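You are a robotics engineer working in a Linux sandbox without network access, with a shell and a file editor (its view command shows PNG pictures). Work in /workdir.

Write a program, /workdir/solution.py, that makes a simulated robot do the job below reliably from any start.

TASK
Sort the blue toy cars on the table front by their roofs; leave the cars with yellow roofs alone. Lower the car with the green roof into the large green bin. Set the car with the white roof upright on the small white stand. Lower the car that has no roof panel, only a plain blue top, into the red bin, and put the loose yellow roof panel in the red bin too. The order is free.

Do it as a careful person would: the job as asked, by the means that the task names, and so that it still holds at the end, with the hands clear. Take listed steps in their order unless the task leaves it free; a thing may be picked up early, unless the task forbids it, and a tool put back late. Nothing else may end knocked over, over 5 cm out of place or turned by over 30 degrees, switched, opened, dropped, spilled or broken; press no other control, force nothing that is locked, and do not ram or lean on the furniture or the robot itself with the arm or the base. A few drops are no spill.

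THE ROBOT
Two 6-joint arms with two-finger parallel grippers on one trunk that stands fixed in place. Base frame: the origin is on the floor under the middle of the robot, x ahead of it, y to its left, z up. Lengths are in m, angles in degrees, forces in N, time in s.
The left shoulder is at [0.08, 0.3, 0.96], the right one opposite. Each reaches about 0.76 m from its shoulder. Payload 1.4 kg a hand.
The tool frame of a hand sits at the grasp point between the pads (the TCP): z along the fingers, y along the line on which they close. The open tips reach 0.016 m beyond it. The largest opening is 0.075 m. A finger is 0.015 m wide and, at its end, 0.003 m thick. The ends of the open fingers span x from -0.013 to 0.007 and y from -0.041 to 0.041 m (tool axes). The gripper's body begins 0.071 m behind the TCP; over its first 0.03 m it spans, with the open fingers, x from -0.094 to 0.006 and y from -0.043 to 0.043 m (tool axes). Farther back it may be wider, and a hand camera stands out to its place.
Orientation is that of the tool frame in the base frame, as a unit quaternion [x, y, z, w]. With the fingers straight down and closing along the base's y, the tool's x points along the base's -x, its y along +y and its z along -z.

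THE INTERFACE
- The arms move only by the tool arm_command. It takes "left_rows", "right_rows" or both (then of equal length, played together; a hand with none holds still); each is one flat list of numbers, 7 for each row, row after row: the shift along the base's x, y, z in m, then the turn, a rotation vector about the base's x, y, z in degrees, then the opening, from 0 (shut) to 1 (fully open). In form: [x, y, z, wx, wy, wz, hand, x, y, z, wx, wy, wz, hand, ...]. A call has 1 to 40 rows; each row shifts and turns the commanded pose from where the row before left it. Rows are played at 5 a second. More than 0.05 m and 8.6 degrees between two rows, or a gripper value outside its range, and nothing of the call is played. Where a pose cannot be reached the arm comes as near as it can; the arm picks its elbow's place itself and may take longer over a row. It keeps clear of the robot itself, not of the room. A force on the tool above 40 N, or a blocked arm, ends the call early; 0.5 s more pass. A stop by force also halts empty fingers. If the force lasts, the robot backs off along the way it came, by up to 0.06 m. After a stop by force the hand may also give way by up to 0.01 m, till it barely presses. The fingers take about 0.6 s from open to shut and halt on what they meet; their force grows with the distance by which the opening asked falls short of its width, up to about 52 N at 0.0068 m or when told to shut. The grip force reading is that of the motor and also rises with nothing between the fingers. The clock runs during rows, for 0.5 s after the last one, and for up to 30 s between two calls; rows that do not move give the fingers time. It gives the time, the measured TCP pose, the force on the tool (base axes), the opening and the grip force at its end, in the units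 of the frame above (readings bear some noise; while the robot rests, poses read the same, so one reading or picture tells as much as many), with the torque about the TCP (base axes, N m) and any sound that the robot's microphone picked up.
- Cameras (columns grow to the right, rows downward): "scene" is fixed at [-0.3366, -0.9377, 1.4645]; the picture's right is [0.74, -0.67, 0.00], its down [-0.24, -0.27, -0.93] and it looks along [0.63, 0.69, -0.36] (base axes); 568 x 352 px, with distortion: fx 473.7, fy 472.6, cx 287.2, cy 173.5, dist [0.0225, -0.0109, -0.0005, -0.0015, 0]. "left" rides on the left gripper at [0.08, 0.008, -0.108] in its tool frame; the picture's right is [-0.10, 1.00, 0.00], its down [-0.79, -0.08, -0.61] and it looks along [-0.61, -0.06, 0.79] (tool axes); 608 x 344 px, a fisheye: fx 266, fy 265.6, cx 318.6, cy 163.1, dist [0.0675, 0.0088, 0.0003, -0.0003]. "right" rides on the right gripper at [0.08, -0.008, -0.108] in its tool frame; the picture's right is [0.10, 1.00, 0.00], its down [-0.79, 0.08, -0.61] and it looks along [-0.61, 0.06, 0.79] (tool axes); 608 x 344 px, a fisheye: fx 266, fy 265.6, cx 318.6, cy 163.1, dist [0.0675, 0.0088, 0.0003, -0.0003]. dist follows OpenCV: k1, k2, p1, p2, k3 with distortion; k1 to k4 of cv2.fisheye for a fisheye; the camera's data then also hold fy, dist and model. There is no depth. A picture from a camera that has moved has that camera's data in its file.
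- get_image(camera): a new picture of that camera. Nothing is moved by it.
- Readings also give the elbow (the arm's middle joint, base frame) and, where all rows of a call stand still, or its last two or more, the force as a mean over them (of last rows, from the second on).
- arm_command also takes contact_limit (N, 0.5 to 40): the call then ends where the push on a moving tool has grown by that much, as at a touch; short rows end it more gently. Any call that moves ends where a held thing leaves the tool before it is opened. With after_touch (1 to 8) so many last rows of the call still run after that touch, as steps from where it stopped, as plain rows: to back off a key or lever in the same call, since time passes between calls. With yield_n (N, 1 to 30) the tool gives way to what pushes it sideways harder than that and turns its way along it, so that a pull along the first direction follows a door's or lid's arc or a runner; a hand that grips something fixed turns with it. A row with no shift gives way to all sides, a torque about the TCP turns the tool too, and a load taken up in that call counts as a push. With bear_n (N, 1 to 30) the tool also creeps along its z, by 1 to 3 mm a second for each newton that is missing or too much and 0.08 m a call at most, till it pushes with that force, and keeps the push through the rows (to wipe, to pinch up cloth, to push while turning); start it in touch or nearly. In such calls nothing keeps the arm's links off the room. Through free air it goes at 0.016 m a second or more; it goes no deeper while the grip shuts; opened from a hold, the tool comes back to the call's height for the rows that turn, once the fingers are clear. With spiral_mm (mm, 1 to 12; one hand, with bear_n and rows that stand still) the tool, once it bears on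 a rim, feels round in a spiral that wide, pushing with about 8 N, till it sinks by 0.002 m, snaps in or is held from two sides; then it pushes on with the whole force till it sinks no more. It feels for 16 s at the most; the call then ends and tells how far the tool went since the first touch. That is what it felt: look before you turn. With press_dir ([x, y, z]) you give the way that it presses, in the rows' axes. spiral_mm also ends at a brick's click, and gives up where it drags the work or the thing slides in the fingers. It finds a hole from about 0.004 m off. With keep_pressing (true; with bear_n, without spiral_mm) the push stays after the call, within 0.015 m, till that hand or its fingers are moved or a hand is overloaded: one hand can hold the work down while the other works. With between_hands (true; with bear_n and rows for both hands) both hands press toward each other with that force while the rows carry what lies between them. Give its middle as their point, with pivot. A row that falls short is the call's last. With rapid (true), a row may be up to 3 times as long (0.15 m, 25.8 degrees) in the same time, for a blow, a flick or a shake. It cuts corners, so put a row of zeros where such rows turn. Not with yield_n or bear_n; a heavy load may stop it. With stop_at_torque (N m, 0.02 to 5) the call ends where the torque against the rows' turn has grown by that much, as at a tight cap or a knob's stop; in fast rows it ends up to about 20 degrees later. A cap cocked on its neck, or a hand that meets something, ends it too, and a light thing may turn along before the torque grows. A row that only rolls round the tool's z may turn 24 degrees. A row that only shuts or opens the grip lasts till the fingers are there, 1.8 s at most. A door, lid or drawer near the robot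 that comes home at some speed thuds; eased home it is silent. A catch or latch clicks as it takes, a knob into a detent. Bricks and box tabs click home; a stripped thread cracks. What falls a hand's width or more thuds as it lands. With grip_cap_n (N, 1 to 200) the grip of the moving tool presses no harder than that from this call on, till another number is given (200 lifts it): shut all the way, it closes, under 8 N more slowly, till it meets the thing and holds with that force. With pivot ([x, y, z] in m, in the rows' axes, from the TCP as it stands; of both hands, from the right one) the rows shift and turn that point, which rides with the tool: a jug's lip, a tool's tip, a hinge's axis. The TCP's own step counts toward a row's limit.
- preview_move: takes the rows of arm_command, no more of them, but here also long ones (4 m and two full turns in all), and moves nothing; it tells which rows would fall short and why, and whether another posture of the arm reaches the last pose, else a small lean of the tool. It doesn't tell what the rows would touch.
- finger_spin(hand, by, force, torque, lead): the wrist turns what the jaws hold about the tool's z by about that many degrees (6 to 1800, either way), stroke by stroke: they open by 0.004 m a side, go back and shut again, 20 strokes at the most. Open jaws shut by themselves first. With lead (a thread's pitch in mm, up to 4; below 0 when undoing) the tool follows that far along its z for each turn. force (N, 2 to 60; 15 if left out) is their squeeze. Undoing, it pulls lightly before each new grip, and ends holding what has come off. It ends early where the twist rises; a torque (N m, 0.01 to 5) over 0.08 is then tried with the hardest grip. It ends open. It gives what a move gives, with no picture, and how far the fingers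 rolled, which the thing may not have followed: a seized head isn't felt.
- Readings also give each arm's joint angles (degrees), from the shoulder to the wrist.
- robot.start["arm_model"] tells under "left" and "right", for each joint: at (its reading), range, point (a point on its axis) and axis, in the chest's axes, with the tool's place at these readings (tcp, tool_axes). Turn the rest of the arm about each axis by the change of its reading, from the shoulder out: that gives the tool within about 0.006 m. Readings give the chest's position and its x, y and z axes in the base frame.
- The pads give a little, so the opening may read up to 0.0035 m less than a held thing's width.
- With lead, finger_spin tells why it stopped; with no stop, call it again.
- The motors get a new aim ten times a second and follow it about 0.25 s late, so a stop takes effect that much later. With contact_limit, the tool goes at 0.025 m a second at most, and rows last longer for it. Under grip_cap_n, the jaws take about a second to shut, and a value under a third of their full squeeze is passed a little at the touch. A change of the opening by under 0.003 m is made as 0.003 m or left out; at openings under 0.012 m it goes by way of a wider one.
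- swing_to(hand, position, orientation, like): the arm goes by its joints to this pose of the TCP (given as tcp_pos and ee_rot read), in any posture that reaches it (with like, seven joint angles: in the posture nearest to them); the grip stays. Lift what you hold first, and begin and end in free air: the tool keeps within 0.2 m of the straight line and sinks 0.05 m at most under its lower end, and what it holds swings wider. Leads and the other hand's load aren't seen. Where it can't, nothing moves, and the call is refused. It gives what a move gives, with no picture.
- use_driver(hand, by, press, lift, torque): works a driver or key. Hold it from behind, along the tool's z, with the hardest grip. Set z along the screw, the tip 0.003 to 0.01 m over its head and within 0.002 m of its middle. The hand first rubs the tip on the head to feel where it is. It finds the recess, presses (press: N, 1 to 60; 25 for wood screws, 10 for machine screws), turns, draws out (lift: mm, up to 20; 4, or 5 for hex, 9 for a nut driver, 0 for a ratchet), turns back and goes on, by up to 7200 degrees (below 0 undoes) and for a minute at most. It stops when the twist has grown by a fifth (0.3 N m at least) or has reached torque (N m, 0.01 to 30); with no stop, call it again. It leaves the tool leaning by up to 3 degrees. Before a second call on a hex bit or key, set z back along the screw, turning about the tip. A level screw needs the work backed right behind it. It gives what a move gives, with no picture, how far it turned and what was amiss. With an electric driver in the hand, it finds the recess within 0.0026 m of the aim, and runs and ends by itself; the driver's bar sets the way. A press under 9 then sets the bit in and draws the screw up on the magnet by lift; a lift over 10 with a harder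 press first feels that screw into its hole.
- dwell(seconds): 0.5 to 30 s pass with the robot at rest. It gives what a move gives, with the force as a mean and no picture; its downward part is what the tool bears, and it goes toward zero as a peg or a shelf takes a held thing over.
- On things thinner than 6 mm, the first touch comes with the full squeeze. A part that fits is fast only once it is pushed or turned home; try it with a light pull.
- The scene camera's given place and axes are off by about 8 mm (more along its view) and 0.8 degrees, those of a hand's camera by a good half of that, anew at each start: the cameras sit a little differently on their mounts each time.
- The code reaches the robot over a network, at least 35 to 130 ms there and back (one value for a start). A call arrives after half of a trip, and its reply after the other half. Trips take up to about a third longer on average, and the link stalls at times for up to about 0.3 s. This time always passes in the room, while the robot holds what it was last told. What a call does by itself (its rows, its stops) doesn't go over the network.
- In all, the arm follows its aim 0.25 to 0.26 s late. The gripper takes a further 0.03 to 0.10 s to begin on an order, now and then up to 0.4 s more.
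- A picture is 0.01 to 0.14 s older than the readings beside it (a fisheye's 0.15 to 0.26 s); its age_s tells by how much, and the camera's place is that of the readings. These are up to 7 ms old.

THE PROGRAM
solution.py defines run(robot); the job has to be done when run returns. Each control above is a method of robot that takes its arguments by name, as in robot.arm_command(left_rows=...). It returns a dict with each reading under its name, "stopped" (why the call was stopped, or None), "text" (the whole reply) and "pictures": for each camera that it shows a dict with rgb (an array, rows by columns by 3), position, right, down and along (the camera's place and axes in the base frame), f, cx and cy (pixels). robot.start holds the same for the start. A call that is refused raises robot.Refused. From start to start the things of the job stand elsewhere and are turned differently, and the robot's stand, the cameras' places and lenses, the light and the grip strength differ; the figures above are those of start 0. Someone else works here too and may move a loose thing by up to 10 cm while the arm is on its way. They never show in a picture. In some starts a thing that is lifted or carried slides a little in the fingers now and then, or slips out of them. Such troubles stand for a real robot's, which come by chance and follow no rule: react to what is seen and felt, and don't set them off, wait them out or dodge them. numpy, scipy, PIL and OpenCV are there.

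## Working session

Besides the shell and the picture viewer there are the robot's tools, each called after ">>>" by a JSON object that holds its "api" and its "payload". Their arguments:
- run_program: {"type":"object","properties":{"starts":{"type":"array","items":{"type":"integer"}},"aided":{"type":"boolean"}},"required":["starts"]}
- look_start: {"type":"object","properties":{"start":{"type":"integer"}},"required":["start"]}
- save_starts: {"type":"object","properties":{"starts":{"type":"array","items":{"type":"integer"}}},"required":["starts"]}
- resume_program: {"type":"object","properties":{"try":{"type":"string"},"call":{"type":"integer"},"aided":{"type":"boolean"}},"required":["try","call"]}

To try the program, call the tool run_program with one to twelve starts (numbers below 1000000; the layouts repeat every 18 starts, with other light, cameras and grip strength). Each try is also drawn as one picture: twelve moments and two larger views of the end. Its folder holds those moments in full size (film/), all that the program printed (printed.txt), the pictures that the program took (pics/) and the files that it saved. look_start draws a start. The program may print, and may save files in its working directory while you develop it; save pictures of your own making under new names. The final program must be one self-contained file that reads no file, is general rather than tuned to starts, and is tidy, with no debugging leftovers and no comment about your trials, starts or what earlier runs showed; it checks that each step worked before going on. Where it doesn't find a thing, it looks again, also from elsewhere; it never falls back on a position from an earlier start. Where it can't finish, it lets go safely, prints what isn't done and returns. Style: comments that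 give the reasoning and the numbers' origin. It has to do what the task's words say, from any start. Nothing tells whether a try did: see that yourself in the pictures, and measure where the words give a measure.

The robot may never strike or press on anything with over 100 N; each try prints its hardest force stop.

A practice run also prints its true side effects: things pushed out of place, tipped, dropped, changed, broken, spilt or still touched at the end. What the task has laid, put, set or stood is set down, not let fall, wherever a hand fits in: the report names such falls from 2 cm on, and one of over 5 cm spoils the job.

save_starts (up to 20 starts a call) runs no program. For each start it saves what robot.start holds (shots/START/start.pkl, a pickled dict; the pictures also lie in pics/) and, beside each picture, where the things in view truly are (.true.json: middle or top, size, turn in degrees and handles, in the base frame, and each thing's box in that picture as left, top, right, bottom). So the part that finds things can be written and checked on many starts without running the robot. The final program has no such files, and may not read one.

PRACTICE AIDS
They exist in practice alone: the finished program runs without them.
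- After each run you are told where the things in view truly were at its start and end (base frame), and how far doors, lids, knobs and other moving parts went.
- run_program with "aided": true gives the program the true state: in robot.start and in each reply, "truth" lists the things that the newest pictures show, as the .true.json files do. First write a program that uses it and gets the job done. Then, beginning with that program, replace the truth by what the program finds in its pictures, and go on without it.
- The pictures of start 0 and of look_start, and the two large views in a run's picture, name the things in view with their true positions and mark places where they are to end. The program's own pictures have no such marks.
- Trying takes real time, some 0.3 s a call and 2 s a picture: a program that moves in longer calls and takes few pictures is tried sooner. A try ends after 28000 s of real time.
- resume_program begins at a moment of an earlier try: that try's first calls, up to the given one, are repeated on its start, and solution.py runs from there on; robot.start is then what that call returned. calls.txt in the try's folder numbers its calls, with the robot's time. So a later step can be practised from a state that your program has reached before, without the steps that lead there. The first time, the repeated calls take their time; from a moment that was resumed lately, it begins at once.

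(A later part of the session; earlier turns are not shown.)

```bash
cd /workdir && cat src/50_world*
```

```text
# ---------------------------------------------------------------- where things are

def sigmas(x, y, z, tilt, turn):
    """Standard deviations of a pose in its own axes, from mm and degrees."""
    return np.array([x * MM, y * MM, z * MM, tilt * DEG, tilt * DEG, turn * DEG])


CAMERA_MOUNT = sigmas(2.5, 2.5, 6, 0.3, 0.3)  # the task gives about half of 8 mm and 0.8 degrees
SHOULDER = sigmas(10, 10, 8, 0.7, 0)  # how far an arm as a whole is from where its model has it
WOBBLE = sigmas(1.5, 1.5, 1.5, 0.35, 0.35)  # what steady joint offsets leave unexplained
NUDGED = sigmas(3, 3, 0, 0, 2)  # allowed for in every look, so that a small shift is noticed
SHIFTED = sigmas(50, 50, 0, 0, 15)  # someone may move a thing by 10 cm
SLID = sigmas(2.5, 2.5, 2.5, 3, 3)  # a held thing may slide in the fingers
UNKNOWN = sigmas(50, 50, 0, 0, 60)
CAR_WEIGHT = 2.1  # N, from the arm's sag


class Thing:
    def __init__(self, name, shape, seated, weight=0.0, floor=0.0):
        self.name, self.shape, self.weight = name, shape, weight
        self.floor = floor  # by so much it raises what is put in or on it
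        self.seated = seated  # how surely it lies level on its ground
        self.base = None  # its pose, in the base frame or its holder's tool frame; None: not known
        self.holder = None
        self.last_place = None  # where it was before it was lost
        self.taken = None  # its pose and the arm's posture when it was last picked up
        self.slot = None  # where the filter keeps the correction of that pose


class World:
    """One Kalman filter over the poses of the things and the errors of both arms.

    The fingertips and cameras lie several degrees from where they are read. Each arm therefore has
    six joint offsets, an error of its camera's mount (seen from its own fingers), and a small wobble
    that changes with the posture. Every picture corrects these along with the things in it."""

    def __init__(self, robot):
        self.robot = robot
        self.chance = np.random.default_rng(0)
        self.arms = [Arm(robot, hand) for hand in HANDS]
        self.state, self.spread = np.zeros(0), np.zeros((0, 0))
        for arm in self.arms:
            arm.offsets, arm.shoulder_error, arm.mount_error, arm.wobble = (
                self.new_slot(sigma) for sigma in (np.full(6, 2.2 * DEG), SHOULDER, CAMERA_MOUNT, WOBBLE))
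            arm.wobble_at = arm.q
            # The offsets turn the fingertips by degrees, but shift them by millimetres only.
            for ahead in (0.3, 0.55):
                goal = leaning(ahead, arm.points[0, 1], BENCH + 0.1, 0, 25 * DEG)
                q = minimise(lambda q: gap(goal, arm.tool(q)) * LEVER / MM, [arm.home], 15)[0][0]
                fit = Fit(goal, np.eye(6) * (LEVER == 1) / (8 * MM), np.zeros(6), 1, 0)
                self.state, self.spread, _ = self.weighed(lambda state: self.tool(arm, q, state), fit)
        # A car may stand with a wheel on the loose panel, so it is less surely level than the rest.
        level, wheeled = sigmas(0, 0, 0.5, 0.2, 0), sigmas(0, 0, 1.5, 1.8, 0)
        self.green_bin = Thing('the green bin', bin_shape(GREEN), level, floor=5 * MM)
        self.red_bin = Thing('the red bin', bin_shape(RED), level, floor=5 * MM)
        self.green_car = Thing('the car with the green roof', car_shape(GREEN), wheeled, CAR_WEIGHT)
        self.white_car = Thing('the car with the white roof', car_shape(WHITE), wheeled, CAR_WEIGHT)
        self.plain_car = Thing('the car with no roof panel', car_shape(BLUE), wheeled, CAR_WEIGHT)
        self.panel = Thing('the loose yellow roof panel', Shape(roof_panel(YELLOW, 0, 0), YELLOW), level)
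        self.stand = Thing('the white stand', stand_shape(), level, floor=31 * MM)
        self.things = [self.green_bin, self.red_bin, self.green_car, self.white_car, self.plain_car,
                       self.panel, self.stand]
        for thing in self.things:
            thing.slot = self.new_slot(UNKNOWN)
        self.feet = np.zeros((0, 2))
        self.fence = self.bench = None
        for arm in self.arms:
            arm.rest = self.postures_for(arm, leaning(0.27, arm.points[0, 1], BENCH + 0.28, 0, 28 * DEG)[None])[0][0]

    def new_slot(self, sigma):
        self.state, self.spread = np.pad(self.state, (0, 6)), np.pad(self.spread, (0, 6))
        self.spread[-6:, -6:] = np.diag(sigma ** 2)
        return slice(len(self.state) - 6, len(self.state))

    def allow(self, slot, sigma):
        self.spread[slot, slot] += np.diag(sigma ** 2)

    def known(self):
        return [thing for thing in self.things if thing.base is not None]

    def tool(self, arm, q=None, state=None):
        """The true pose of the tool at these joint readings."""
        q, state = arm.q if q is None else q, self.state if state is None else state
        shoulder = upright(*arm.points[1], 0)
        return (shoulder @ pose_of(state[..., arm.shoulder_error]) @ inverse(shoulder)
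                @ arm.tool(q + state[..., arm.offsets]) @ pose_of(state[..., arm.wobble]))

    def limb(self, arm, q):
        """Eight points along the forearm and the wrist."""
        joints = moved(arm.links(q + self.state[arm.offsets])[..., 2:5, :, :], arm.points[2:5, None])[..., 0, :]
        joints = joints + self.state[arm.shoulder_error][:3]
        elbow, wrist, motor = np.moveaxis(joints, -2, 0)
        return np.stack([*np.linspace(elbow, wrist, 6), (wrist + motor) / 2, motor], -2)

    def postures_for(self, arm, tools):
        """The nearest that the arm comes to each of these poses, and how far off that is (mm squared)."""
        seeds = np.tile(np.array([0, 25, 80, 70, 90, 0]) * DEG, (len(tools), 1))
        seeds[:, 0] = np.arctan2(*(tools[:, 1::-1, 3] - arm.points[0, 1::-1]).T) * arm.axes[0, 2]
        roll = step_of(inverse(arm.tool(seeds)) @ tools)[:, 5]
        seeds[:, 5] = np.clip(roll * np.sign(arm.axes[5] @ arm.home_tool[:3, 2]), *arm.limits[:, 5])
        return minimise(lambda q: joined(gap(tools[:, None], self.tool(arm, q)) * LEVER / MM, arm.strain(q)), seeds, 16)

    def other(self, arm):
        return self.arms[1 - self.arms.index(arm)]

    def held_by(self, arm):
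        return next((thing for thing in self.things if thing.holder is arm), None)

    def grasp(self, thing):
        """The pose of a held thing in the tool frame."""
        return thing.base @ pose_of(self.state[thing.slot])

    def mark_out(self, thing):
        """The things of the job stand on the bench, so what lies between them is bench. Between them
        and the robot there is nothing that stands higher."""
        self.feet = np.vstack([self.feet, moved(self.pose(thing), thing.shape.corners)[:, :2]])
        self.bench = ConvexHull(self.feet).equations
        self.fence = ConvexHull(np.vstack([self.feet, [(-0.2, -0.7), (0.3, -0.7), (-0.2, 0.7), (0.3, 0.7)]])).equations

    def outside(self, points, bench=False):
        lines = self.bench if bench else self.fence
        return (points[..., :2] @ lines[:, :2].T + lines[:, 2]).max(-1)

    def camera(self, arm, state=None):
        state = self.state if state is None else state
        return self.tool(arm, None, state) @ arm.mount @ pose_of(state[..., arm.mount_error])

    def pose(self, thing, state=None):
        state = self.state if state is None else state
        pose = thing.base @ pose_of(state[..., thing.slot])
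        return self.tool(thing.holder, None, state) @ pose if thing.holder else pose

    def put(self, thing, base, sigma, holder=None):
        """Starts the estimate of the thing anew."""
        thing.base, thing.holder = base, holder
        self.state[thing.slot] = self.spread[thing.slot] = self.spread[:, thing.slot] = 0
        self.allow(thing.slot, sigma)

    def slope(self, pose_at, pose, state):
        """The step from the pose to pose_at(state), and how it changes with the state."""
        steps = step_of(inverse(pose) @ pose_at(state + 1e-6 * np.eye(len(state) + 1, len(state), -1)))
        return steps[0], (steps[1:] - steps[0]).T / 1e-6

    def doubt(self, pose_at):
        """The covariance of pose_at(state), in its own axes."""
        slope = self.slope(pose_at, pose_at(self.state), self.state)[1]
        return slope @ self.spread @ slope.T

    def weighed(self, pose_at, fit):
        """The iterated Kalman update by one fit: new state, new covariance, and the chi-square."""
        state = self.state
        for _ in range(3):
            step, slope = self.slope(pose_at, fit.pose, state)
            rows = fit.rows @ slope
            news = fit.values - fit.rows @ step + rows @ (state - self.state)
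            weight = np.linalg.inv(rows @ self.spread @ rows.T + np.eye(len(rows)))
            gain = self.spread @ rows.T @ weight
            state = self.state + gain @ news
        spread = self.spread - gain @ rows @ self.spread
        return state, (spread + spread.T) / 2, news @ weight @ news

    def in_view(self, arm, but=None):
        """All that is known to be around, in the frame of that arm's camera."""
        scene = [(thing.shape, self.pose(thing)) for thing in self.known() if thing is not but]
        for other in self.arms:
            tool = self.tool(other)
            scene += [(other.fingers, tool), (HAND_BODY, tool)]
        back = inverse(self.camera(arm))
        return [(shape, back @ pose) for shape, pose in scene]

    def seen_by(self, arm, thing):
        return lambda state: inverse(self.camera(arm, state)) @ self.pose(thing, state)

    def look(self, arm):
        """Takes a picture with that hand and learns from it. Returns the things that it confirms."""
        picture = arm.picture = Picture(self.robot.get_image(camera=arm.hand)['pictures'][arm.hand])
        for each in self.arms:
            each.fingers = fingers_shape(max(each.width, 0.2 * MM))
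            # The play in the gears renews part of the wobble at the least move, a new posture all of it.
            change = np.abs(each.q - each.wobble_at).max()
            keep = (1 - 0.15 * ramp(change, 0.1 * DEG, DEG)) * np.exp(-change / (30 * DEG))
            self.state[each.wobble] *= keep
            self.spread[each.wobble] *= keep
            self.spread[:, each.wobble] *= keep
            self.allow(each.wobble, WOBBLE * np.sqrt(1.01 - keep ** 2))
            each.wobble_at = each.q
        load = self.held_by(arm)
        if load:
            self.allow(load.slot, SLID / 2.5)
        self.check_mount(arm, picture)
        back = inverse(self.camera(arm))
        nearest = sorted(self.known(), key=lambda thing: norm((back @ self.pose(thing))[:3, 3]) / thing.shape.radius)
        seen = [thing for thing in nearest if self.track(arm, picture, thing)]
        seen += [thing for thing in nearest if thing not in seen and self.track(arm, picture, thing, far=True)]
        seen += self.discover(arm, picture)
        if self.stand.base is None and self.discover_stand(arm, picture):
            seen.append(self.stand)
        arm.seen = seen
        return seen

    def bin_shows(self, arm, home):
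        """Whether the bin was in its place in that arm's last picture. Its colour will do for that,
        since a fit of the edges fails on walls that mirror the light."""
        pose = self.seen_by(arm, home)(self.state)
        return home in arm.seen or arm.picture.paint_shares(home.shape, pose, self.in_view(arm, home))[0] > 0.85

    def shows_inside(self, arm, home, thing):
        """Whether the thing's colour covers a quarter of its footprint in that bin, however it may lie."""
        picture, camera, shape = arm.picture, self.camera(arm), thing.shape
        rays = picture.rays(np.argwhere(picture.paint == shape.colour)[:, ::-1])
        ways = rays @ camera[:3, :3].T
        reach = (BENCH + home.floor + shape.middle[2] - camera[2, 3]) / np.minimum(ways[:, 2], -1e-3)
        points = moved(inverse(self.pose(home)), camera[:3, 3] + reach[:, None] * ways)
        inside = (np.abs(points[:, :2]) < home.shape.high[:2]).all(1)
        inside &= home.shape.cast(self.seen_by(arm, home)(self.state), rays)[0] > reach - 10 * MM
        return ((reach[inside] / picture.focal[0]) ** 2).sum() > np.prod((shape.high - shape.low)[:2]) / 4

    def check_mount(self, arm, picture):
        if any(thing.holder is arm for thing in self.things):
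            return  # a held thing hides the fingertips, and the pads give

        def fingers_at(state):
            return inverse(arm.mount @ pose_of(state[..., arm.mount_error]))
        pose = fingers_at(self.state)
        fit = picture.fit(arm.fingers, pose, self.doubt(fingers_at), [(HAND_BODY, pose)], self.chance)
        if fit and fit.agreement > 0.75:
            self.learn(fingers_at, fit)

    def track(self, arm, picture, thing, far=False):
        """Confirms a known thing near where it is expected or, with far, follows it to where it went."""
        pose_at, others = self.seen_by(arm, thing), self.in_view(arm, thing)
        pose, doubt = pose_at(self.state), self.doubt(pose_at)
        if norm(pose[:3, 3]) > 0.7:
            return False
        if far and not thing.holder and thing is not self.stand:
            pose = picture.locate(thing.shape, pose, doubt + np.diag(SHIFTED ** 2), others, self.chance)
            if pose is None:
                return False
        allowance = np.diag(((SLID if thing.holder else NUDGED) * (1 + 1.5 * far)) ** 2)
        fit = picture.fit(thing.shape, pose, doubt + allowance, others, self.chance)
        if not self.convincing(picture, thing, fit, others, strict=far):
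            return False
        if self.learn(pose_at, fit):
            return True
        if not self.convincing(picture, thing, fit, others, strict=True):
            return False
        # A clear fit in an unexpected place: the thing has moved, or an arm is off its model.
        if thing.holder is not arm:
            self.allow((thing.holder or arm).wobble, 2 * WOBBLE)
        if thing is self.stand or thing.holder is self.other(arm):
            return self.learn(pose_at, fit)
        return self.adopt(arm, thing, fit)

    def learn(self, pose_at, fit):
        state, spread, surprise = self.weighed(pose_at, fit)
        if surprise < 22:  # chi-square with six degrees of freedom: 1 in 1000
            self.state, self.spread = state, spread
        return surprise < 22

    def convincing(self, picture, thing, fit, others, strict):
        if fit and thing is self.stand:  # about half of its edges are lost in its own shadow
            return fit.agreement > 0.42 and fit.points >= (26 if strict else 14)
        if fit is None or fit.agreement < (0.72 if strict else 0.55):
            return False
        if strict and fit.points < (22 if thing is self.panel else 45):
            return False
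        body, roof = picture.paint_shares(thing.shape, fit.pose, others)
        if thing.shape.colour == BLUE and strict and not roof > 0.5:
            return False
        return body > 0.6

    def adopt(self, arm, thing, fit):
        """Takes the thing to be where the fit shows it, if it could rest there."""
        before = thing.base, thing.holder, self.state.copy(), self.spread.copy()
        pose = self.camera(arm) @ fit.pose
        if thing.holder:
            self.put(thing, inverse(self.tool(thing.holder)) @ pose, sigmas(10, 10, 10, 10, 10), thing.holder)
        else:
            self.put(thing, self.at_rest(thing, pose), thing.seated + UNKNOWN)
        if not self.learn(self.seen_by(arm, thing), fit):
            thing.base, thing.holder, self.state, self.spread = before
            return False
        if not thing.holder and not self.support(thing, pose):
            self.mark_out(thing)
        return True

    def support(self, thing, pose):
        """The bin or the stand over which the thing is at that pose; None for the bench."""
        for under in (self.green_bin, self.red_bin, self.stand):
            if under.base is not None and not thing.floor:
                middle = moved(inverse(self.pose(under)) @ pose, thing.shape.middle[None])[0]
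                if (np.abs(middle[:2]) < under.shape.high[:2]).all():
                    return under
        return None

    def lies_at(self, thing, home):
        return thing.base is not None and self.support(thing, self.pose(thing)) is home

    def at_rest(self, thing, pose):
        under = self.support(thing, pose)
        return upright(*pose[:2, 3], BENCH + (under.floor if under else 0), heading_of(pose))

    def discover(self, arm, picture):
        """Tries the things that are still missing on the patches of colour that nothing known explains."""
        found, stray = [], {}
        for colour in (GREEN, RED, BLUE, YELLOW):
            stray[colour] = self.unexplained(arm, picture, colour)
            left = cv2.morphologyEx(stray[colour], cv2.MORPH_OPEN, np.ones((3, 3)))
            for _ in range(6):
                missing = [t for t in self.things if t.base is None and t.shape.colour == colour]
                count, labels, stats, middles = cv2.connectedComponentsWithStats(left)
                if not missing or count < 2:
                    break
                number = 1 + stats[1:, 4].argmax()
                patch = (labels == number).astype(np.uint8)
                left[patch > 0] = 0
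                if colour == YELLOW:  # a roof on one of the other cars has their blue around it
                    rim = cv2.dilate(patch, np.ones((9, 9))) > patch
                    if stray[BLUE][rim].mean() > 0.12:
                        continue
                thing = self.identify(arm, picture, missing, middles[number], stats[number, 4])
                if thing:
                    found.append(thing)
                    stray[colour] = self.unexplained(arm, picture, colour)
                    left |= patch & cv2.morphologyEx(stray[colour], cv2.MORPH_OPEN, np.ones((7, 7)))
        return found

    def unexplained(self, arm, picture, colour):
        mask = (picture.paint == colour).astype(np.uint8)
        rows, columns = np.nonzero(mask[::2, ::2])
        which = picture.first_hits(self.in_view(arm), picture.rays(np.stack([columns, rows], 1) * 2))[1]
        explained = np.zeros_like(mask)
        explained[rows[which >= 0] * 2, columns[which >= 0] * 2] = 1
        return mask & ~cv2.dilate(explained, np.ones((5, 5)))

    def identify(self, arm, picture, missing, pixel, area):
        shape, camera = missing[0].shape, self.camera(arm)
        ray = camera[:3, :3] @ picture.rays(pixel)
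        distance = (BENCH + shape.middle[2] - camera[2, 3]) / min(ray[2], -1e-3)
        # The patch, in squares of the shape's radius; a whole thing covers about 1 to 2 of them.
        size = area * (distance / picture.focal[0] / shape.radius) ** 2
        if distance > 0.7 or not 0.2 < size < 5:
            return None
        guess = upright(*(camera[:3, 3] + distance * ray)[:2], BENCH, 0)
        others, wide = self.in_view(arm), UNKNOWN * np.where(LEVER == 1, shape.radius / 0.15, 1)
        doubt = self.doubt(lambda state: inverse(self.camera(arm, state)) @ guess)
        rough = picture.locate(shape, inverse(camera) @ guess, doubt + np.diag(wide ** 2), others, self.chance)
        if rough is None:
            return None
        guess, fits = camera @ rough, []
        doubt = self.doubt(lambda state: inverse(self.camera(arm, state)) @ guess)
        for thing in missing:
            for turn in (0, np.pi / 2) if thing is self.panel else (0, np.pi):
                flip = upright(0, 0, 0, turn)
                axes = np.kron(np.eye(2), flip[:3, :3])
                spread = axes.T @ doubt @ axes + np.diag((thing.seated + 2.5 * NUDGED) ** 2)
                fit = picture.fit(thing.shape, rough @ flip, spread, others, self.chance)
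                if self.convincing(picture, thing, fit, others, strict=True):
                    fits.append((fit, thing))
        fit, thing = max(fits, key=lambda pair: pair[0].agreement, default=(None, None))
        return thing if fit and self.adopt(arm, thing, fit) else None

    def discover_stand(self, arm, picture):
        """The stand and its shadow make a grey island on the bench. Its outline is tried on each island."""
        dark, camera, others = picture.cues[DARK], self.camera(arm), self.in_view(arm)
        relief = dark - cv2.morphologyEx(cv2.GaussianBlur(dark, (0, 0), 1.5), cv2.MORPH_OPEN, np.ones((45, 45)))
        fits = []
        for bridge in (15, 3):
            grey = cv2.morphologyEx((relief > 0.2).astype(np.uint8), cv2.MORPH_CLOSE, np.ones((bridge, bridge)))
            count, labels, stats, _ = cv2.connectedComponentsWithStats(grey)
            for number in range(1, count):
                ray = camera[:3, :3] @ picture.rays(stats[number, :2] + stats[number, 2:4] / 2)
                distance = (BENCH + 0.025 - camera[2, 3]) / min(ray[2], -1e-3)
                size = stats[number, 4] * (distance / picture.focal[0] / self.stand.shape.radius) ** 2
                if distance > 0.6 or not 0.25 < size < 2.5 or (picture.paint[labels == number] < WHITE).mean() > 0.1:
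                    continue
                for turn in np.arange(0, 180, 15) * DEG:
                    guess = inverse(camera) @ upright(*(camera[:3, 3] + distance * ray)[:2], BENCH, turn)
                    spread = np.diag(sigmas(16, 16, 4, 0.5, 8) ** 2)
                    fit = picture.fit(self.stand.shape, guess, spread, others, self.chance)
                    if self.convincing(picture, self.stand, fit, others, strict=True):
                        fits.append(fit)
        return bool(fits) and self.adopt(arm, self.stand, max(fits, key=lambda fit: fit.agreement))
```

```bash
cd /workdir && cat src/60_room* src/70_plan*
```

```text
# ---------------------------------------------------------------- free space

WANTED = 20 * MM  # the clearance that is aimed at: several times the arm's error in following a path
RUNG = 12.5 * MM
TOP = BENCH + 0.29  # at this height a hand and its load pass over everything


def beads(*knots):
    """Spheres (x, y, z, radius; given in mm) strung so closely that no wall of a bin fits between them."""
    spheres = [knots[0]]
    for start, end in zip(np.array(knots[:-1], float), np.array(knots[1:], float)):
        count = 1 + int(norm(end[:3] - start[:3]) / (9 + min(start[3], end[3])))
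        spheres += list(np.linspace(start, end, count + 1)[1:])
    return np.array(spheres) * MM


FINGER = np.vstack([beads((3, 3, 13, 3), (2, 4, -10, 4.5), (-4, 11, -50, 11), (-80, 11, -53, 11)),
                    beads((-3, 3, 13, 3), (-16, 3, -1, 4), (-40, 6, -34, 6))])
PALM = np.vstack([beads((-83, -32, -70, 12), (-5, -32, -70, 12), (-5, 32, -70, 12), (-83, 32, -70, 12),
                        (-83, -20, -70, 12)), beads((-44, 0, -100, 36), (-44, 0, -185, 38))])
CAR_BEADS = beads((66, 22, 24, 17), (48, 25, 24, 17), (-50, 25, 24, 17), (-65, 22, 24, 17), (-65, -22, 24, 17),
                  (-50, -25, 24, 17), (48, -25, 24, 17), (66, -22, 24, 17), (66, 0, 24, 17))
PANEL_BEADS = beads((17, 22, 6, 6), (-17, 22, 6, 6), (-17, -22, 6, 6), (17, -22, 6, 6), (17, 11, 6, 6))


class Room:
    """What one arm has to keep clear of, as the world is now believed to be."""

    def __init__(self, world, arm, but=None, alone=False):
        self.world, self.arm = world, arm
        self.load = world.held_by(arm)
        self.obstacles = [(thing.shape, inverse(world.pose(thing)))
                          for thing in world.known() if thing not in (but, self.load)]
        self.other = np.zeros((0, 4))
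        other = world.other(arm)
        self.avoid(other, other.rest if alone else other.q)

    def avoid(self, other, q):
        """Adds the other arm in that posture, as a few large spheres."""
        hand = moved(self.world.tool(other, q), np.array([(-20, 0, -25), (-44, 0, -85), (83, 0, -110)]) * MM)
        spheres = np.column_stack([np.vstack([hand, self.world.limb(other, q)]), [0.06, 0.075, 0.02] + [0.045] * 8])
        self.other = np.vstack([self.other, spheres])

    def distance(self, points, low):
        """From each point to the nearest obstacle. The bench does not count for the first (low) ones."""
        nearest = (np.sqrt((points ** 2).sum(-1)[..., None] - 2 * points @ self.other[:, :3].T
                           + (self.other[:, :3] ** 2).sum(1) + 1e-9) - self.other[:, 3] - WANTED).min(-1)
        for shape, back in self.obstacles:
            nearest = np.minimum(nearest, shape.distance(moved(back, points)))
        if self.world.fence is not None:
            # What stands outside the things of the job is not known: it counts as 0.08 m high from
            # 0.04 m out, rising to 0.22 m, the height of the tallest tool on the bench.
            outside = self.world.outside(points) - 0.04
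            above = points[..., 2] - BENCH - np.clip(0.08 + 2 * outside, 0.08, 0.22)
            nearest = np.minimum(nearest, np.maximum(-outside, 0.6 * above))
        nearest[..., low:] = np.minimum(nearest[..., low:], points[..., low:, 2] - BENCH)
        return nearest

    def hand_clearance(self, q, width, landing=True):
        """The room around each sphere of the hand and arm. In a landing the fingers may near the bench."""
        camera = self.arm.mount[:3, 3] / MM
        finger = FINGER + np.multiply.outer(np.broadcast_to(width, q.shape[:-1]), [[0, 0.5, 0, 0]])
        body = np.vstack([PALM, beads((5, 0, -108, 5), (*camera, 5)), beads((*camera, 16))])
        tool = self.world.tool(self.arm, q)
        points = np.concatenate([moved(tool, finger[..., :3]), moved(tool, finger[..., :3] * [1, -1, 1]),
                                 moved(tool, body[:, :3]), self.world.limb(self.arm, q)], -2)
        return self.distance(points, 2 * len(FINGER) * landing) - np.concatenate([FINGER[:, 3], FINGER[:, 3], body[:, 3], [0.04] * 8])

    def load_clearance(self, thing, pose, landing=True):
        spheres = PANEL_BEADS if thing is self.world.panel else CAR_BEADS
        return self.distance(moved(pose, spheres[:, :3]), len(spheres) * landing) - spheres[:, 3]

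    def clearance(self, q):
        """As hand_clearance, with the fingers and the load as they are now."""
        room = self.hand_clearance(q, self.arm.width, landing=False)
        if self.load is None:
            return room
        pose = self.world.tool(self.arm, q) @ self.world.grasp(self.load)
        return joined(room, self.load_clearance(self.load, pose, landing=False))

    def rise(self, q, rung=RUNG):
        """Yields postures one above the other: straight up for 25 mm, then giving way more and more."""
        start, room, height = self.world.tool(self.arm, q), self.clearance(q), 0
        while start[2, 3] + height < TOP:
            height += rung
            free = over(height - 25 * MM)
            give = sigmas(1, 1, 1, 0.7, 0.7) + free * np.array([0.12, 0.12, 0, 1.5, 1.5, 1.5])
            wanted, last = np.minimum(WANTED + 0.2 * free, room + 0.3 * free), q
            q = minimise(lambda q: joined(
                (gap(self.world.tool(self.arm, q), start) - [0, 0, height, 0, 0, 0]) / give,
                over(wanted - self.clearance(q)) / (1.5 * MM), self.arm.strain(q), (q - last) / (6 * DEG),
                self.arm.stretch(q) * ramp(free, 0, 0.05)), [q], 4)[0][0]
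            yield q

    def above(self, q, height):
        """The posture on the rise from q that is so much higher."""
        rungs = int(np.ceil(height / RUNG))
        for _, q in zip(range(rungs), self.rise(q, height / rungs)):
            pass
        return q

    def line_is_clear(self, first, last):
        """Near its ends the line may be as tight as they are, farther from them it must be roomier."""
        line = np.linspace(first, last, 40)
        tools = self.world.tool(self.arm, line)
        way = np.append(0, np.cumsum(norm(gap(tools[1:], tools[:-1]) * LEVER)))[:, None]
        room = self.clearance(line)
        wanted = np.minimum(1.7 * WANTED, np.minimum(room[0] + 0.4 * way, room[-1] + 0.4 * (way[-1] - way)))
        return (room > wanted - 4 * MM).all()

    def route(self, goal):
        """Postures from here to the goal: both ends are raised until the line between them is clear."""
        ends = [[self.arm.q], [goal]]
        rises = [self.rise(self.arm.q), self.rise(goal)]
        while not self.line_is_clear(ends[0][-1], ends[1][-1]):
            for side in np.argsort([self.world.tool(self.arm, end[-1])[2, 3] for end in ends]):
                higher = next(rises[side], None)
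                if higher is not None:
                    ends[side].append(higher)
                    break
            else:
                if not all(self.line_is_clear(end[-1], self.arm.rest) for end in ends):
                    raise Trouble(f'there is no clear way for the {self.arm.hand} arm')
                ends[0].append(self.arm.rest)
                break
        return ends[0][1:] + ends[1][::-1]

    def viewpoint(self, point, distance, aside=-1.0):
        """A posture that looks down at the point from about that distance, past the walls of the bins.
        The hand stays at least so far aside of the point, toward its own side."""
        side = np.sign(self.arm.points[0, 1])
        ahead = unit(np.array([0, -0.22, 1]))  # the fingers hide the lower half of the picture
        bins = [(shape, back) for shape, back in self.obstacles if shape.colour in (GREEN, RED)]

        def misfit(q):
            tool = self.world.tool(self.arm, q)
            camera = tool @ self.arm.mount
            ray = point - camera[..., :3, 3]
            sight = point - unit(ray)[..., None, :] * np.arange(0.06, 0.2, 0.03)[:, None]
            return joined((unit(ray) - camera[..., :3, :3] @ ahead) / (5 * DEG), (norm(ray) - distance) / 0.04,
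                          (unit(ray)[..., 2] + 0.85) / 0.12, over(aside - side * (tool[..., 1, 3] - point[1])) / 0.01,
                          over(0.22 - tool[..., 0, 3]) / 0.01, over(BENCH + 0.16 - tool[..., 2, 3]) / 0.01,
                          over(2.5 * WANTED - self.clearance(q)) / 0.008,
                          *[over(0.045 - shape.distance(moved(back, sight))) / 0.02 for shape, back in bins],
                          self.arm.strain(q), self.arm.stretch(q), (q - self.arm.rest) / (50 * DEG))
        heading = np.arctan2(*(point - self.arm.points[0])[1::-1]) + np.arange(-60, 61, 30) * DEG
        near = leaning(point[0] - 0.08 * np.cos(heading), point[1] - 0.08 * np.sin(heading), BENCH + 0.2, heading, 20 * DEG)
        postures, costs = minimise(misfit, np.vstack([self.world.postures_for(self.arm, near)[0], self.arm.rest]), 25)
        return postures[costs.argmin()]


# ---------------------------------------------------------------- planning a move of one thing

OPEN = 0.075
TIP = np.array([(x, y, 0.016) for x in (-0.005, 0.006) for y in (-0.5, 0.5)])  # y is in openings


def crowding(clearance):
    return (over(WANTED - clearance) / (8 * MM)) ** 2


class Grip:
    """A way to take a thing. In its frame z points out of the thing and the fingers close along y;
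    its origin is where the lowest corner of the fingertips belongs. The hand may lean about y."""

    def __init__(self, frame, width, leeway, dislike=0.0):
        self.frame, self.width, self.leeway, self.dislike = frame, width, leeway, dislike

    def tips(self, tool):
        """The corners of the fingertips in this frame, from the tool's pose in the thing's frame."""
        return moved(inverse(self.frame) @ tool, TIP * [1, self.width, 1])

    def misfit(self, tool):
        local, tips = inverse(self.frame) @ tool, self.tips(tool)
        along, across, _ = np.moveaxis(tips.mean(-2), -1, 0)
        lean = np.arctan2(local[..., 0, 2], -local[..., 2, 2])
        return np.stack([tips[..., 2].min(-1) / (0.2 * MM), across / (0.2 * MM), (along / self.leeway) ** 2 * 3,
                         along / self.leeway, local[..., 0, 1] / (0.4 * DEG), local[..., 2, 1] / (1.5 * DEG),
                         (lean - 20 * DEG) / (18 * DEG), over(np.abs(lean - 33 * DEG) - 53 * DEG) / DEG,
                         self.dislike + 0 * lean], -1)


def grips_of(thing):
    """A car is 84 mm wide, so it is taken by its cabin, with the fingertips just above its shoulders.
    A roof panel, on a car or loose, can also be taken by its front and rear edges."""
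    if thing.shape.colour == YELLOW:
        ways = [(0, -1.5, 0, 0.057, 1), (0, -1.5, 90, 0.045, 0)]
    elif thing.shape.paints[-1] == BLUE:
        ways = [(-14, 49, 0, 0.052, 0)]
    else:
        ways = [(-16, 49, 0, 0.057, 0), (-18, 57, 90, 0.045, 6)]
    return [Grip(upright(x * MM, 0, z * MM, (turn + half) * DEG), width, 10 * MM, dislike)
            for x, z, turn, width, dislike in ways for half in (0, 180)]


class Site:
    """Where a thing is to rest: at the frame's origin, either way round, give or take so much."""

    def __init__(self, frame, shift, turn, tilt, fall, opening=OPEN, on_bench=False, walls=None):
        self.frame, self.opening, self.on_bench, self.walls = frame, opening, on_bench, walls
        self.shift, self.turn, self.tilt, self.fall = shift * MM, turn * DEG, tilt * DEG, fall * MM
        self.roomy = shift > 5

    def samples(self, chance, count):
        x, y = chance.normal(0, min(self.shift, 0.06) * 0.7, (2, count))
        turn = chance.normal(0, min(self.turn, 4), count) + np.pi * chance.integers(2, size=count)
        return self.frame @ upright(x, y, 0, turn)

    def misfit(self, room, thing, pose, tool, width):
        local = inverse(self.frame) @ pose
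        corners = moved(local, thing.shape.corners)
        lowest = corners[..., 2].min(-1) - thing.shape.low[2]
        tips = moved(inverse(self.frame) @ tool, TIP * [1, width, 1])[..., 2].min(-1)
        fall = moved(local, thing.shape.middle[None])[..., 0, 2] - thing.shape.middle[2]
        # From 2 cm on it is a drop, not a setting down.
        terms = [local[..., :2, 3] / self.shift, local[..., 1, 0] / self.turn, local[..., :2, 2] / self.tilt,
                 lowest / self.fall, over(fall - 14 * MM) / (1.5 * MM), over(-np.minimum(lowest, tips + 2 * MM)) / (0.2 * MM)]
        if self.roomy:
            clearance = room.load_clearance(thing, pose)
            terms.append(crowding(clearance))
        if self.walls is not None:
            terms.append(over(np.abs(corners[..., :2]).max(-2) - self.walls + 10 * MM) / MM)
        if self.on_bench:  # well away from the other things, so that the hand gets at them
            edge = room.world.outside(moved(pose, thing.shape.corners), bench=True).max(-1)
            terms += [over(edge + 15 * MM) / (2 * MM), over(0.07 - clearance) / 0.04]
        return joined(*terms)


def exactly(pose):
    return Site(pose, 0.2, 0.2, 0.2, 0.2)


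def site_in(world, home):
    """The stand's lips leave a car 3 mm each way. In a bin the fingers open no more than they must."""
    frame = world.pose(home) @ upright(0, 0, home.floor, 0)
    if home is world.stand:
        return Site(frame, 0.5, 0.7, 1.5, 0.5)
    return Site(frame, 30, 1e4, 3.5, 2, opening=12 * MM, walls=home.shape.high[:2])


def site_on_bench(world, near=None):
    """Any free place among the things or, with near, about that pose."""
    if near is not None:
        return Site(near, 12, 8, 1.5, 0.5, on_bench=True)
    return Site(upright(*world.feet.mean(0), BENCH, 0), 120, 1e4, 0.5, 0.5, on_bench=True)


def posture_misfit(room, q, width):
    return joined(crowding(room.hand_clearance(q, min(OPEN, width))), room.arm.strain(q), room.arm.stretch(q))


class Plan:
    def __init__(self, cost, arm, grip, grasp, postures):
        self.cost, self.arm, self.grip, self.grasp, self.postures = cost, arm, grip, grasp, postures


def plans_for(world, arm, thing, source, target):
    """For each grip the best way to take the thing at the source and set it down at the target."""
    room, chance, plans = Room(world, arm, but=None if source.on_bench else thing, alone=True), world.chance, []
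    for grip in grips_of(thing):
        count = 60
        lean, along = chance.uniform(-10 * DEG, 85 * DEG, count), chance.uniform(-1, 1, count) * grip.leeway
        grasps = grip.frame @ leaning(along - 0.016 * np.sin(lean), 0, 0.016 * np.cos(lean) + 0.004, 0, lean)
        starts = source.samples(chance, count) if source.roomy else source.frame
        tools = np.concatenate([starts @ grasps, target.samples(chance, count) @ grasps])
        postures, costs = world.postures_for(arm, tools)
        hopeful = np.argsort(costs[:count] + costs[count:])[:40]
        if (costs[:count] + costs[count:]).min() > 60 ** 2:
            continue

        def misfit(x):
            grasp, terms = pose_of(x[..., 12:] * [.2, .2, .2, 1, 1, 1]), []
            grasp = grip.frame @ leaning(0, 0, 0, 0, 30 * DEG) @ grasp
            for site, q in ((source, x[..., :6]), (target, x[..., 6:12])):
                tool = world.tool(arm, q)
                terms += [site.misfit(room, thing, tool @ inverse(grasp), tool, grip.width),
                          posture_misfit(room, q, grip.width + site.opening)]
            return joined(grip.misfit(grasp), *terms)
        steps = step_of(inverse(grip.frame @ leaning(0, 0, 0, 0, 30 * DEG)) @ grasps) / [.2, .2, .2, 1, 1, 1]
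        x = np.hstack([postures[:count], postures[count:], steps])[hopeful]
        for keep, rounds in ((10, 0), (3, 15), (1, 40)):
            x, costs = minimise(misfit, x, rounds)
            x, costs = x[np.argsort(costs)[:keep]], np.sort(costs)
        grasp = grip.frame @ leaning(0, 0, 0, 0, 30 * DEG) @ pose_of(x[0, 12:] * [.2, .2, .2, 1, 1, 1])
        plans.append(Plan(costs[0], arm, grip, grasp, (x[0, :6], x[0, 6:12])))
    return plans


def best_plan(world, thing, source, target):
    plans = [plan for arm in world.arms for plan in plans_for(world, arm, thing, source, target)]
    return min(plans, key=lambda plan: plan.cost, default=Plan(np.inf, None, None, None, None))


def posture_to_take(world, thing, plan, seed):
    """The plan's grasp, fitted to where the thing is now believed to be. Also returns its cost."""
    room, back = Room(world, plan.arm, but=thing), inverse(world.pose(thing))

    def misfit(q):
        grasp = back @ world.tool(plan.arm, q)
        return joined(plan.grip.misfit(grasp), gap(grasp, plan.grasp) / sigmas(2, 2, 2, 0.7, 0.7),
                      posture_misfit(room, q, OPEN))
    postures, costs = minimise(misfit, [seed], 12)
    return postures[0], costs[0]


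def posture_to_set_down(world, thing, site, seed=None):
    """The same for a held thing and its site. Without a seed, postures all over the site are tried."""
    arm, grasp = thing.holder, world.grasp(thing)
    room = Room(world, arm)

    def misfit(q):
        tool = world.tool(arm, q)
        return joined(site.misfit(room, thing, tool @ grasp, tool, arm.width),
                      posture_misfit(room, q, arm.width + site.opening))
    seeds = world.postures_for(arm, site.samples(world.chance, 40) @ inverse(grasp))[0] if seed is None else [seed]
    postures, costs = minimise(misfit, seeds, 20)
    return postures[costs.argmin()], costs.min()
```

```bash
cd /workdir && cat src/80_job*
```

```text
# ---------------------------------------------------------------- the job

# The first looks of each hand: distance from its shoulder, height over the bench, heading (outward), lean.
SURVEY = [(0.22, 0.28, 20, 24), (0.26, 0.29, -15, 30), (0.36, 0.27, -45, 33), (0.48, 0.22, -28, 43)]
TOO_COSTLY = 400  # a plan of this cost grazes something or drops its load by more than 4 cm
DETOUR = 30  # the cost that is put on setting a thing down on the way
EMPTY = 0.02  # fingers that are nearer than this hold nothing: the narrowest grip is 45 mm
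ATTEMPTS = 7  # for each thing


class Job:
    def __init__(self, robot):
        world = self.world = World(robot)
        # The panel goes in before the car, which would leave it no room on the bin's floor.
        self.homes = {world.green_car: world.green_bin, world.panel: world.red_bin,
                      world.plain_car: world.red_bin, world.white_car: world.stand}
        self.done = set()

    def go(self, arm, q, pace=1.0):
        arm.follow(Room(self.world, arm).route(q), pace)

    def make_way(self, arm):
        if np.abs(arm.q - arm.rest).max() > 3 * DEG:
            self.go(arm, arm.rest, 1.5)

    def survey(self):
        world = self.world
        for arm in world.arms:  # a hand may begin low among the things, so it first goes straight up
            arm.follow([q for q in Room(world, arm).rise(arm.q) if world.tool(arm, q)[2, 3] < BENCH + 0.2]
                       + [arm.rest])
        for arm in world.arms:
            side = np.sign(arm.points[0, 1])
            for reach, height, heading, lean in SURVEY:
                heading *= side * DEG
                x, y = arm.points[0, :2] + reach * np.array([np.cos(heading), np.sin(heading)])
                arm.follow(world.postures_for(arm, leaning(x, y, BENCH + height, heading, lean * DEG)[None])[0], 1.5)
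                world.look(arm)
            arm.follow([arm.rest], 1.5)

    def nearer_arm(self, point):
        return self.world.arms[int(point[1] < 0)]

    def look_at(self, point, distance, arm):
        self.make_way(self.world.other(arm))
        self.go(arm, Room(self.world, arm).viewpoint(point, distance), 1.5)
        return self.world.look(arm)

    def find(self, thing):
        """Looks along the bench front until the thing shows, beginning where it was last.
        Returns the arm that saw it."""
        spots = np.array([(x, y, BENCH) for x in (0.45, 0.65) for y in np.arange(-0.45, 0.5, 0.15)])
        looks = [(spot, 0.28, self.nearer_arm(spot)) for spot in spots]
        if thing.last_place is not None:
            spot, arm = thing.last_place, self.nearer_arm(thing.last_place)
            looks.sort(key=lambda look: norm(look[0] - spot))
            looks = [(spot, 0.3, arm), (spot, 0.3, self.world.other(arm))] + looks
        for look in looks:
            if thing in self.look_at(*look):
                return look[2]
        raise Trouble(f'{thing.name} was not found')

    def lose(self, thing):
        thing.last_place = np.append(self.world.pose(thing)[:2, 3], BENCH)
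        thing.base = thing.holder = None

    def inspect(self, thing):
        """A close look, so that what follows rests on where the thing is now. Returns the arm that took it."""
        world = self.world
        if thing.base is not None:
            is_bin = thing in (world.green_bin, world.red_bin)
            for distance in (0.34, 0.42) if is_bin else (0.25, 0.32):
                point = world.pose(thing)[:3, 3]
                arm = self.nearer_arm(point)
                if thing in self.look_at(point, distance, arm) or is_bin and world.bin_shows(arm, thing):
                    return arm
            self.lose(thing)
        return self.find(thing)

    def check(self, thing):
        """Looks at the thing's home and, unless it shows there, at the thing. Tells whether it is at home."""
        world, home = self.world, self.homes[thing]
        arm = None if home is world.stand and world.lies_at(thing, home) else self.inspect(home)
        if home is not world.stand and (thing.base is None or world.lies_at(thing, home)):
            if world.shows_inside(arm, home, thing):
                return True
        if thing is world.panel:
            self.uncover_panel()
        self.inspect(thing)
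        if home is not world.stand:
            return world.lies_at(thing, home)
        seat = inverse(site_in(world, home).frame) @ world.pose(thing)
        return norm(seat[:3, 3]) < 12 * MM and abs(seat[1, 0]) < 8 * DEG and norm(seat[:2, 2]) < 6 * DEG

    def sort(self, thing):
        """One attempt to bring the thing to its home."""
        world, home = self.world, self.homes[thing]
        direct = best_plan(world, thing, exactly(world.pose(thing)), site_in(world, home))
        if direct.cost > DETOUR + 15:
            first, cost, place = self.detour(thing, home)
            if cost + DETOUR < min(direct.cost, TOO_COSTLY):
                self.move(thing, first, place=place)
                direct = best_plan(world, thing, exactly(world.pose(thing)), site_in(world, home))
        self.move(thing, direct, home)

    def detour(self, thing, home):
        """A place on the bench from which the home is easy to reach: the plan to get there, the cost of
        both legs, and the place."""
        world = self.world
        second = best_plan(world, thing, site_on_bench(world), site_in(world, home))
        if second.arm is None:
            return second, np.inf, None
        place = world.at_rest(thing, world.tool(second.arm, second.postures[0]) @ inverse(second.grasp))
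        first = best_plan(world, thing, exactly(world.pose(thing)), site_on_bench(world, place))
        return first, first.cost + second.cost, place

    def uncover_panel(self):
        """The car with no roof may stand over the panel. Then it is set aside first."""
        world, car, panel = self.world, self.world.plain_car, self.world.panel
        if car in self.done or panel.last_place is not None or panel.taken:
            return
        self.inspect(car)
        if panel.base is not None:
            corners = moved(inverse(world.pose(car)) @ world.pose(panel), panel.shape.corners)
            if car.shape.distance(corners).min() > 15 * MM:
                return
        first, _, place = self.detour(car, world.red_bin)
        was = world.pose(car)[:3, 3]
        self.move(car, first, place=place)
        panel.last_place = was

    def move(self, thing, plan, home=None, place=None):
        """Carries the thing as planned, to its home or to a place on the bench."""
        if plan.cost > TOO_COSTLY:
            raise Trouble(f'no safe way was found to move {thing.name}')
        world, arm = self.world, plan.arm
        helper = world.other(arm)
        if home is world.stand:  # the car hides the stand from its own hand's camera, so the other hand watches
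            self.make_way(arm)
            room = Room(world, helper)
            for q in np.linspace(*plan.postures, 4):
                room.avoid(arm, q)
                room.avoid(arm, Room(world, arm, alone=True).above(q, 0.15))
            self.go(helper, room.viewpoint(world.pose(home)[:3, 3] + [0, 0, 0.04], 0.25, aside=0.15), 1.5)
            world.look(helper)
        else:
            self.make_way(helper)
        self.take(thing, plan)
        self.set_down(thing, plan.postures[1], home, place)

    def approach(self, arm, q, refit, watch, stages):
        """Comes down on the posture q by stages (height, tolerance). At each, watch() takes pictures and
        refit() adapts the posture to them; the stage is repeated until the hand is where it should be."""
        world, scale = self.world, np.array([1, 1, 1, 0.06, 0.06, 0.06])
        q = refit(q)
        for height, within in stages:
            for _ in range(5):
                self.go(arm, Room(world, arm).above(q, height), 1 if height > 0.04 else 0.6)
                arm.settle(within / 2)
                watch(height)
                q = refit(q)
                off = norm(gap(world.tool(arm, Room(world, arm).above(q, height)), world.tool(arm)) * scale)
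                if off < within:
                    break
            if off > 2 * within:
                raise Trouble(f'the {arm.hand} hand did not get into place')
        return q

    def take(self, thing, plan):
        """Comes down around the thing, shuts the fingers and lifts it a little."""
        world, arm, planned = self.world, plan.arm, self.world.pose(thing)

        def refit(q):
            q, cost = posture_to_take(world, thing, plan, q)
            change = gap(world.pose(thing), planned)
            if cost > TOO_COSTLY or norm(change[:3]) > 0.025 or norm(change[3:]) > 12 * DEG:
                raise Trouble(f'{thing.name} has moved')
            return q

        def watch(height):
            if thing not in world.look(arm):
                raise Trouble(f'{thing.name} is not where it was')
        arm.grip(1.0)
        arm.sink(self.approach(arm, plan.postures[0], refit, watch, [(0.05, 10 * MM), (9 * MM, 3 * MM)]))
        arm.grip(0.0)
        if abs(arm.width - plan.grip.width) > 6 * MM:
            arm.grip(1.0)
            raise Trouble(f'the fingers missed {thing.name}')
        thing.taken = world.pose(thing), arm.q
        world.put(thing, inverse(world.tool(arm)) @ world.pose(thing), SLID, arm)
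        arm.weight, arm.weight_at = thing.weight, moved(thing.base, thing.shape.middle[None])[0]
        self.go(arm, Room(world, arm).above(arm.q, 0.025), 0.5)
        self.check_hold(thing)
        if plan.grip.tips(inverse(world.grasp(thing)))[:, 2].min() > 7 * MM:
            raise Trouble(f'the fingers have too little of {thing.name}')

    def check_hold(self, thing, in_sight=True):
        """The opening tells that the thing is still there, the picture how it hangs. The panel may show
        no more than its edge, but is too small for that to matter."""
        seen = thing in self.world.look(thing.holder)
        if thing.holder.width < EMPTY or in_sight and not seen and thing is not self.world.panel:
            raise Trouble(f'{thing.name} is not in the hand as it should be')

    def check_bin(self, arm, home):
        """The bin may have been moved meanwhile. If the load hides it, the other hand has a look."""
        world, helper = self.world, self.world.other(arm)
        if not world.bin_shows(arm, home):
            self.go(helper, Room(world, helper).viewpoint(world.pose(home)[:3, 3], 0.4), 1.5)
            world.look(helper)
            there = world.bin_shows(helper, home)
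            self.make_way(helper)
            if not there:
                raise Trouble(f'{home.name} is not where it was')

    def set_down(self, thing, q, home=None, place=None):
        """Lowers the held thing into or onto its home, or else onto the bench near the place."""
        world, arm = self.world, thing.holder
        into_bin = home in (world.green_bin, world.red_bin)

        def site():
            return site_in(world, home) if home else site_on_bench(world, place)

        def refit(q):
            q, cost = posture_to_set_down(world, thing, site(), q)
            if cost > TOO_COSTLY / 4:
                q, cost = min((q, cost), posture_to_set_down(world, thing, site()), key=lambda pair: pair[1])
            if cost > TOO_COSTLY:
                raise Trouble(f'{thing.name} cannot be set down as it is held')
            return q

        def watch(height):
            within_walls = into_bin and height < 0.1  # they may stand between the camera and the fingers
            self.check_hold(thing, in_sight=not within_walls)
            if into_bin and not within_walls:
                self.check_bin(arm, home)
            if home is world.stand:
                world.look(world.other(arm))
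        stages = ([(0.14, 15 * MM), (0.02, 6 * MM)] if into_bin else
                  [(0.05, 10 * MM), (12 * MM, 2 * MM)] if home else [(0.05, 15 * MM), (0.02, 6 * MM)])
        self.let_go(thing, self.approach(arm, q, refit, watch, stages), site())
        if thing not in world.look(arm) and not home:
            self.inspect(thing)

    def let_go(self, thing, q, site):
        """The thing goes down till it touches, and 2 mm more: the soft arm makes under 2 N of that."""
        world, arm = self.world, thing.holder
        tool = world.tool(arm, q)
        lowest = moved(tool @ world.grasp(thing), thing.shape.corners)[:, 2].min() - thing.shape.low[2]
        tool[2, 3] -= lowest - site.frame[2, 3] + 2 * MM
        down = minimise(lambda x: joined(gap(tool, world.tool(arm, x)) * LEVER / MM, (x - q) / DEG), [q], 4)[0][0]
        arm.follow([down], 0.3)
        arm.weight = 0.0  # the support bears it now; else the arm would spring up as the fingers open
        arm.follow([down])
        world.look(arm)
        arm.grip(min(1.0, (arm.width + site.opening) / OPEN))
        world.put(thing, world.at_rest(thing, world.pose(thing)), thing.seated + 1.5 * NUDGED)
        self.go(arm, Room(world, arm, but=thing).above(arm.q, 0.04), 0.5)

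    def free_hands(self):
        """After trouble: notes what has slipped out, and puts what is still held back where it came from."""
        world = self.world
        for arm in world.arms:
            thing = world.held_by(arm)
            if thing:
                arm.grip(0.0)  # a stop halts the fingers; shutting them anew tells whether they still hold it
            if thing and arm.width < EMPTY:
                arm.weight = 0.0
                self.lose(thing)
                arm.follow([Room(world, arm).above(arm.q, 0.06)], 0.5)
                arm.grip(1.0)
            elif thing:
                self.make_way(world.other(arm))
                pose, q = thing.taken
                site = Site(pose, 6, 8, 1.5, 0.5)
                for _ in range(2):
                    q = posture_to_set_down(world, thing, site, q)[0]
                    self.go(arm, Room(world, arm).above(q, 0.025), 0.7)
                    arm.settle()
                    world.look(arm)
                self.let_go(thing, posture_to_set_down(world, thing, site, q)[0], site)

    def attempt(self, thing):
        for left in reversed(range(ATTEMPTS + 1)):
            try:
                self.free_hands()
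                if self.check(thing):
                    self.done.add(thing)
                    return
                if left:
                    self.sort(thing)
            except Trouble as trouble:
                print(trouble)

    def finish(self):
        for _ in range(3):
            try:
                self.free_hands()
                for arm in self.world.arms:
                    self.make_way(arm)
                break
            except Trouble as trouble:
                print(trouble)
        for thing, home in self.homes.items():
            print('Done:' if thing in self.done else 'NOT done:', thing.name, 'to', home.name)

    def run(self):
        self.survey()
        for thing in self.homes:
            self.attempt(thing)
        self.finish()


def run(robot):
    Job(robot).run()
```

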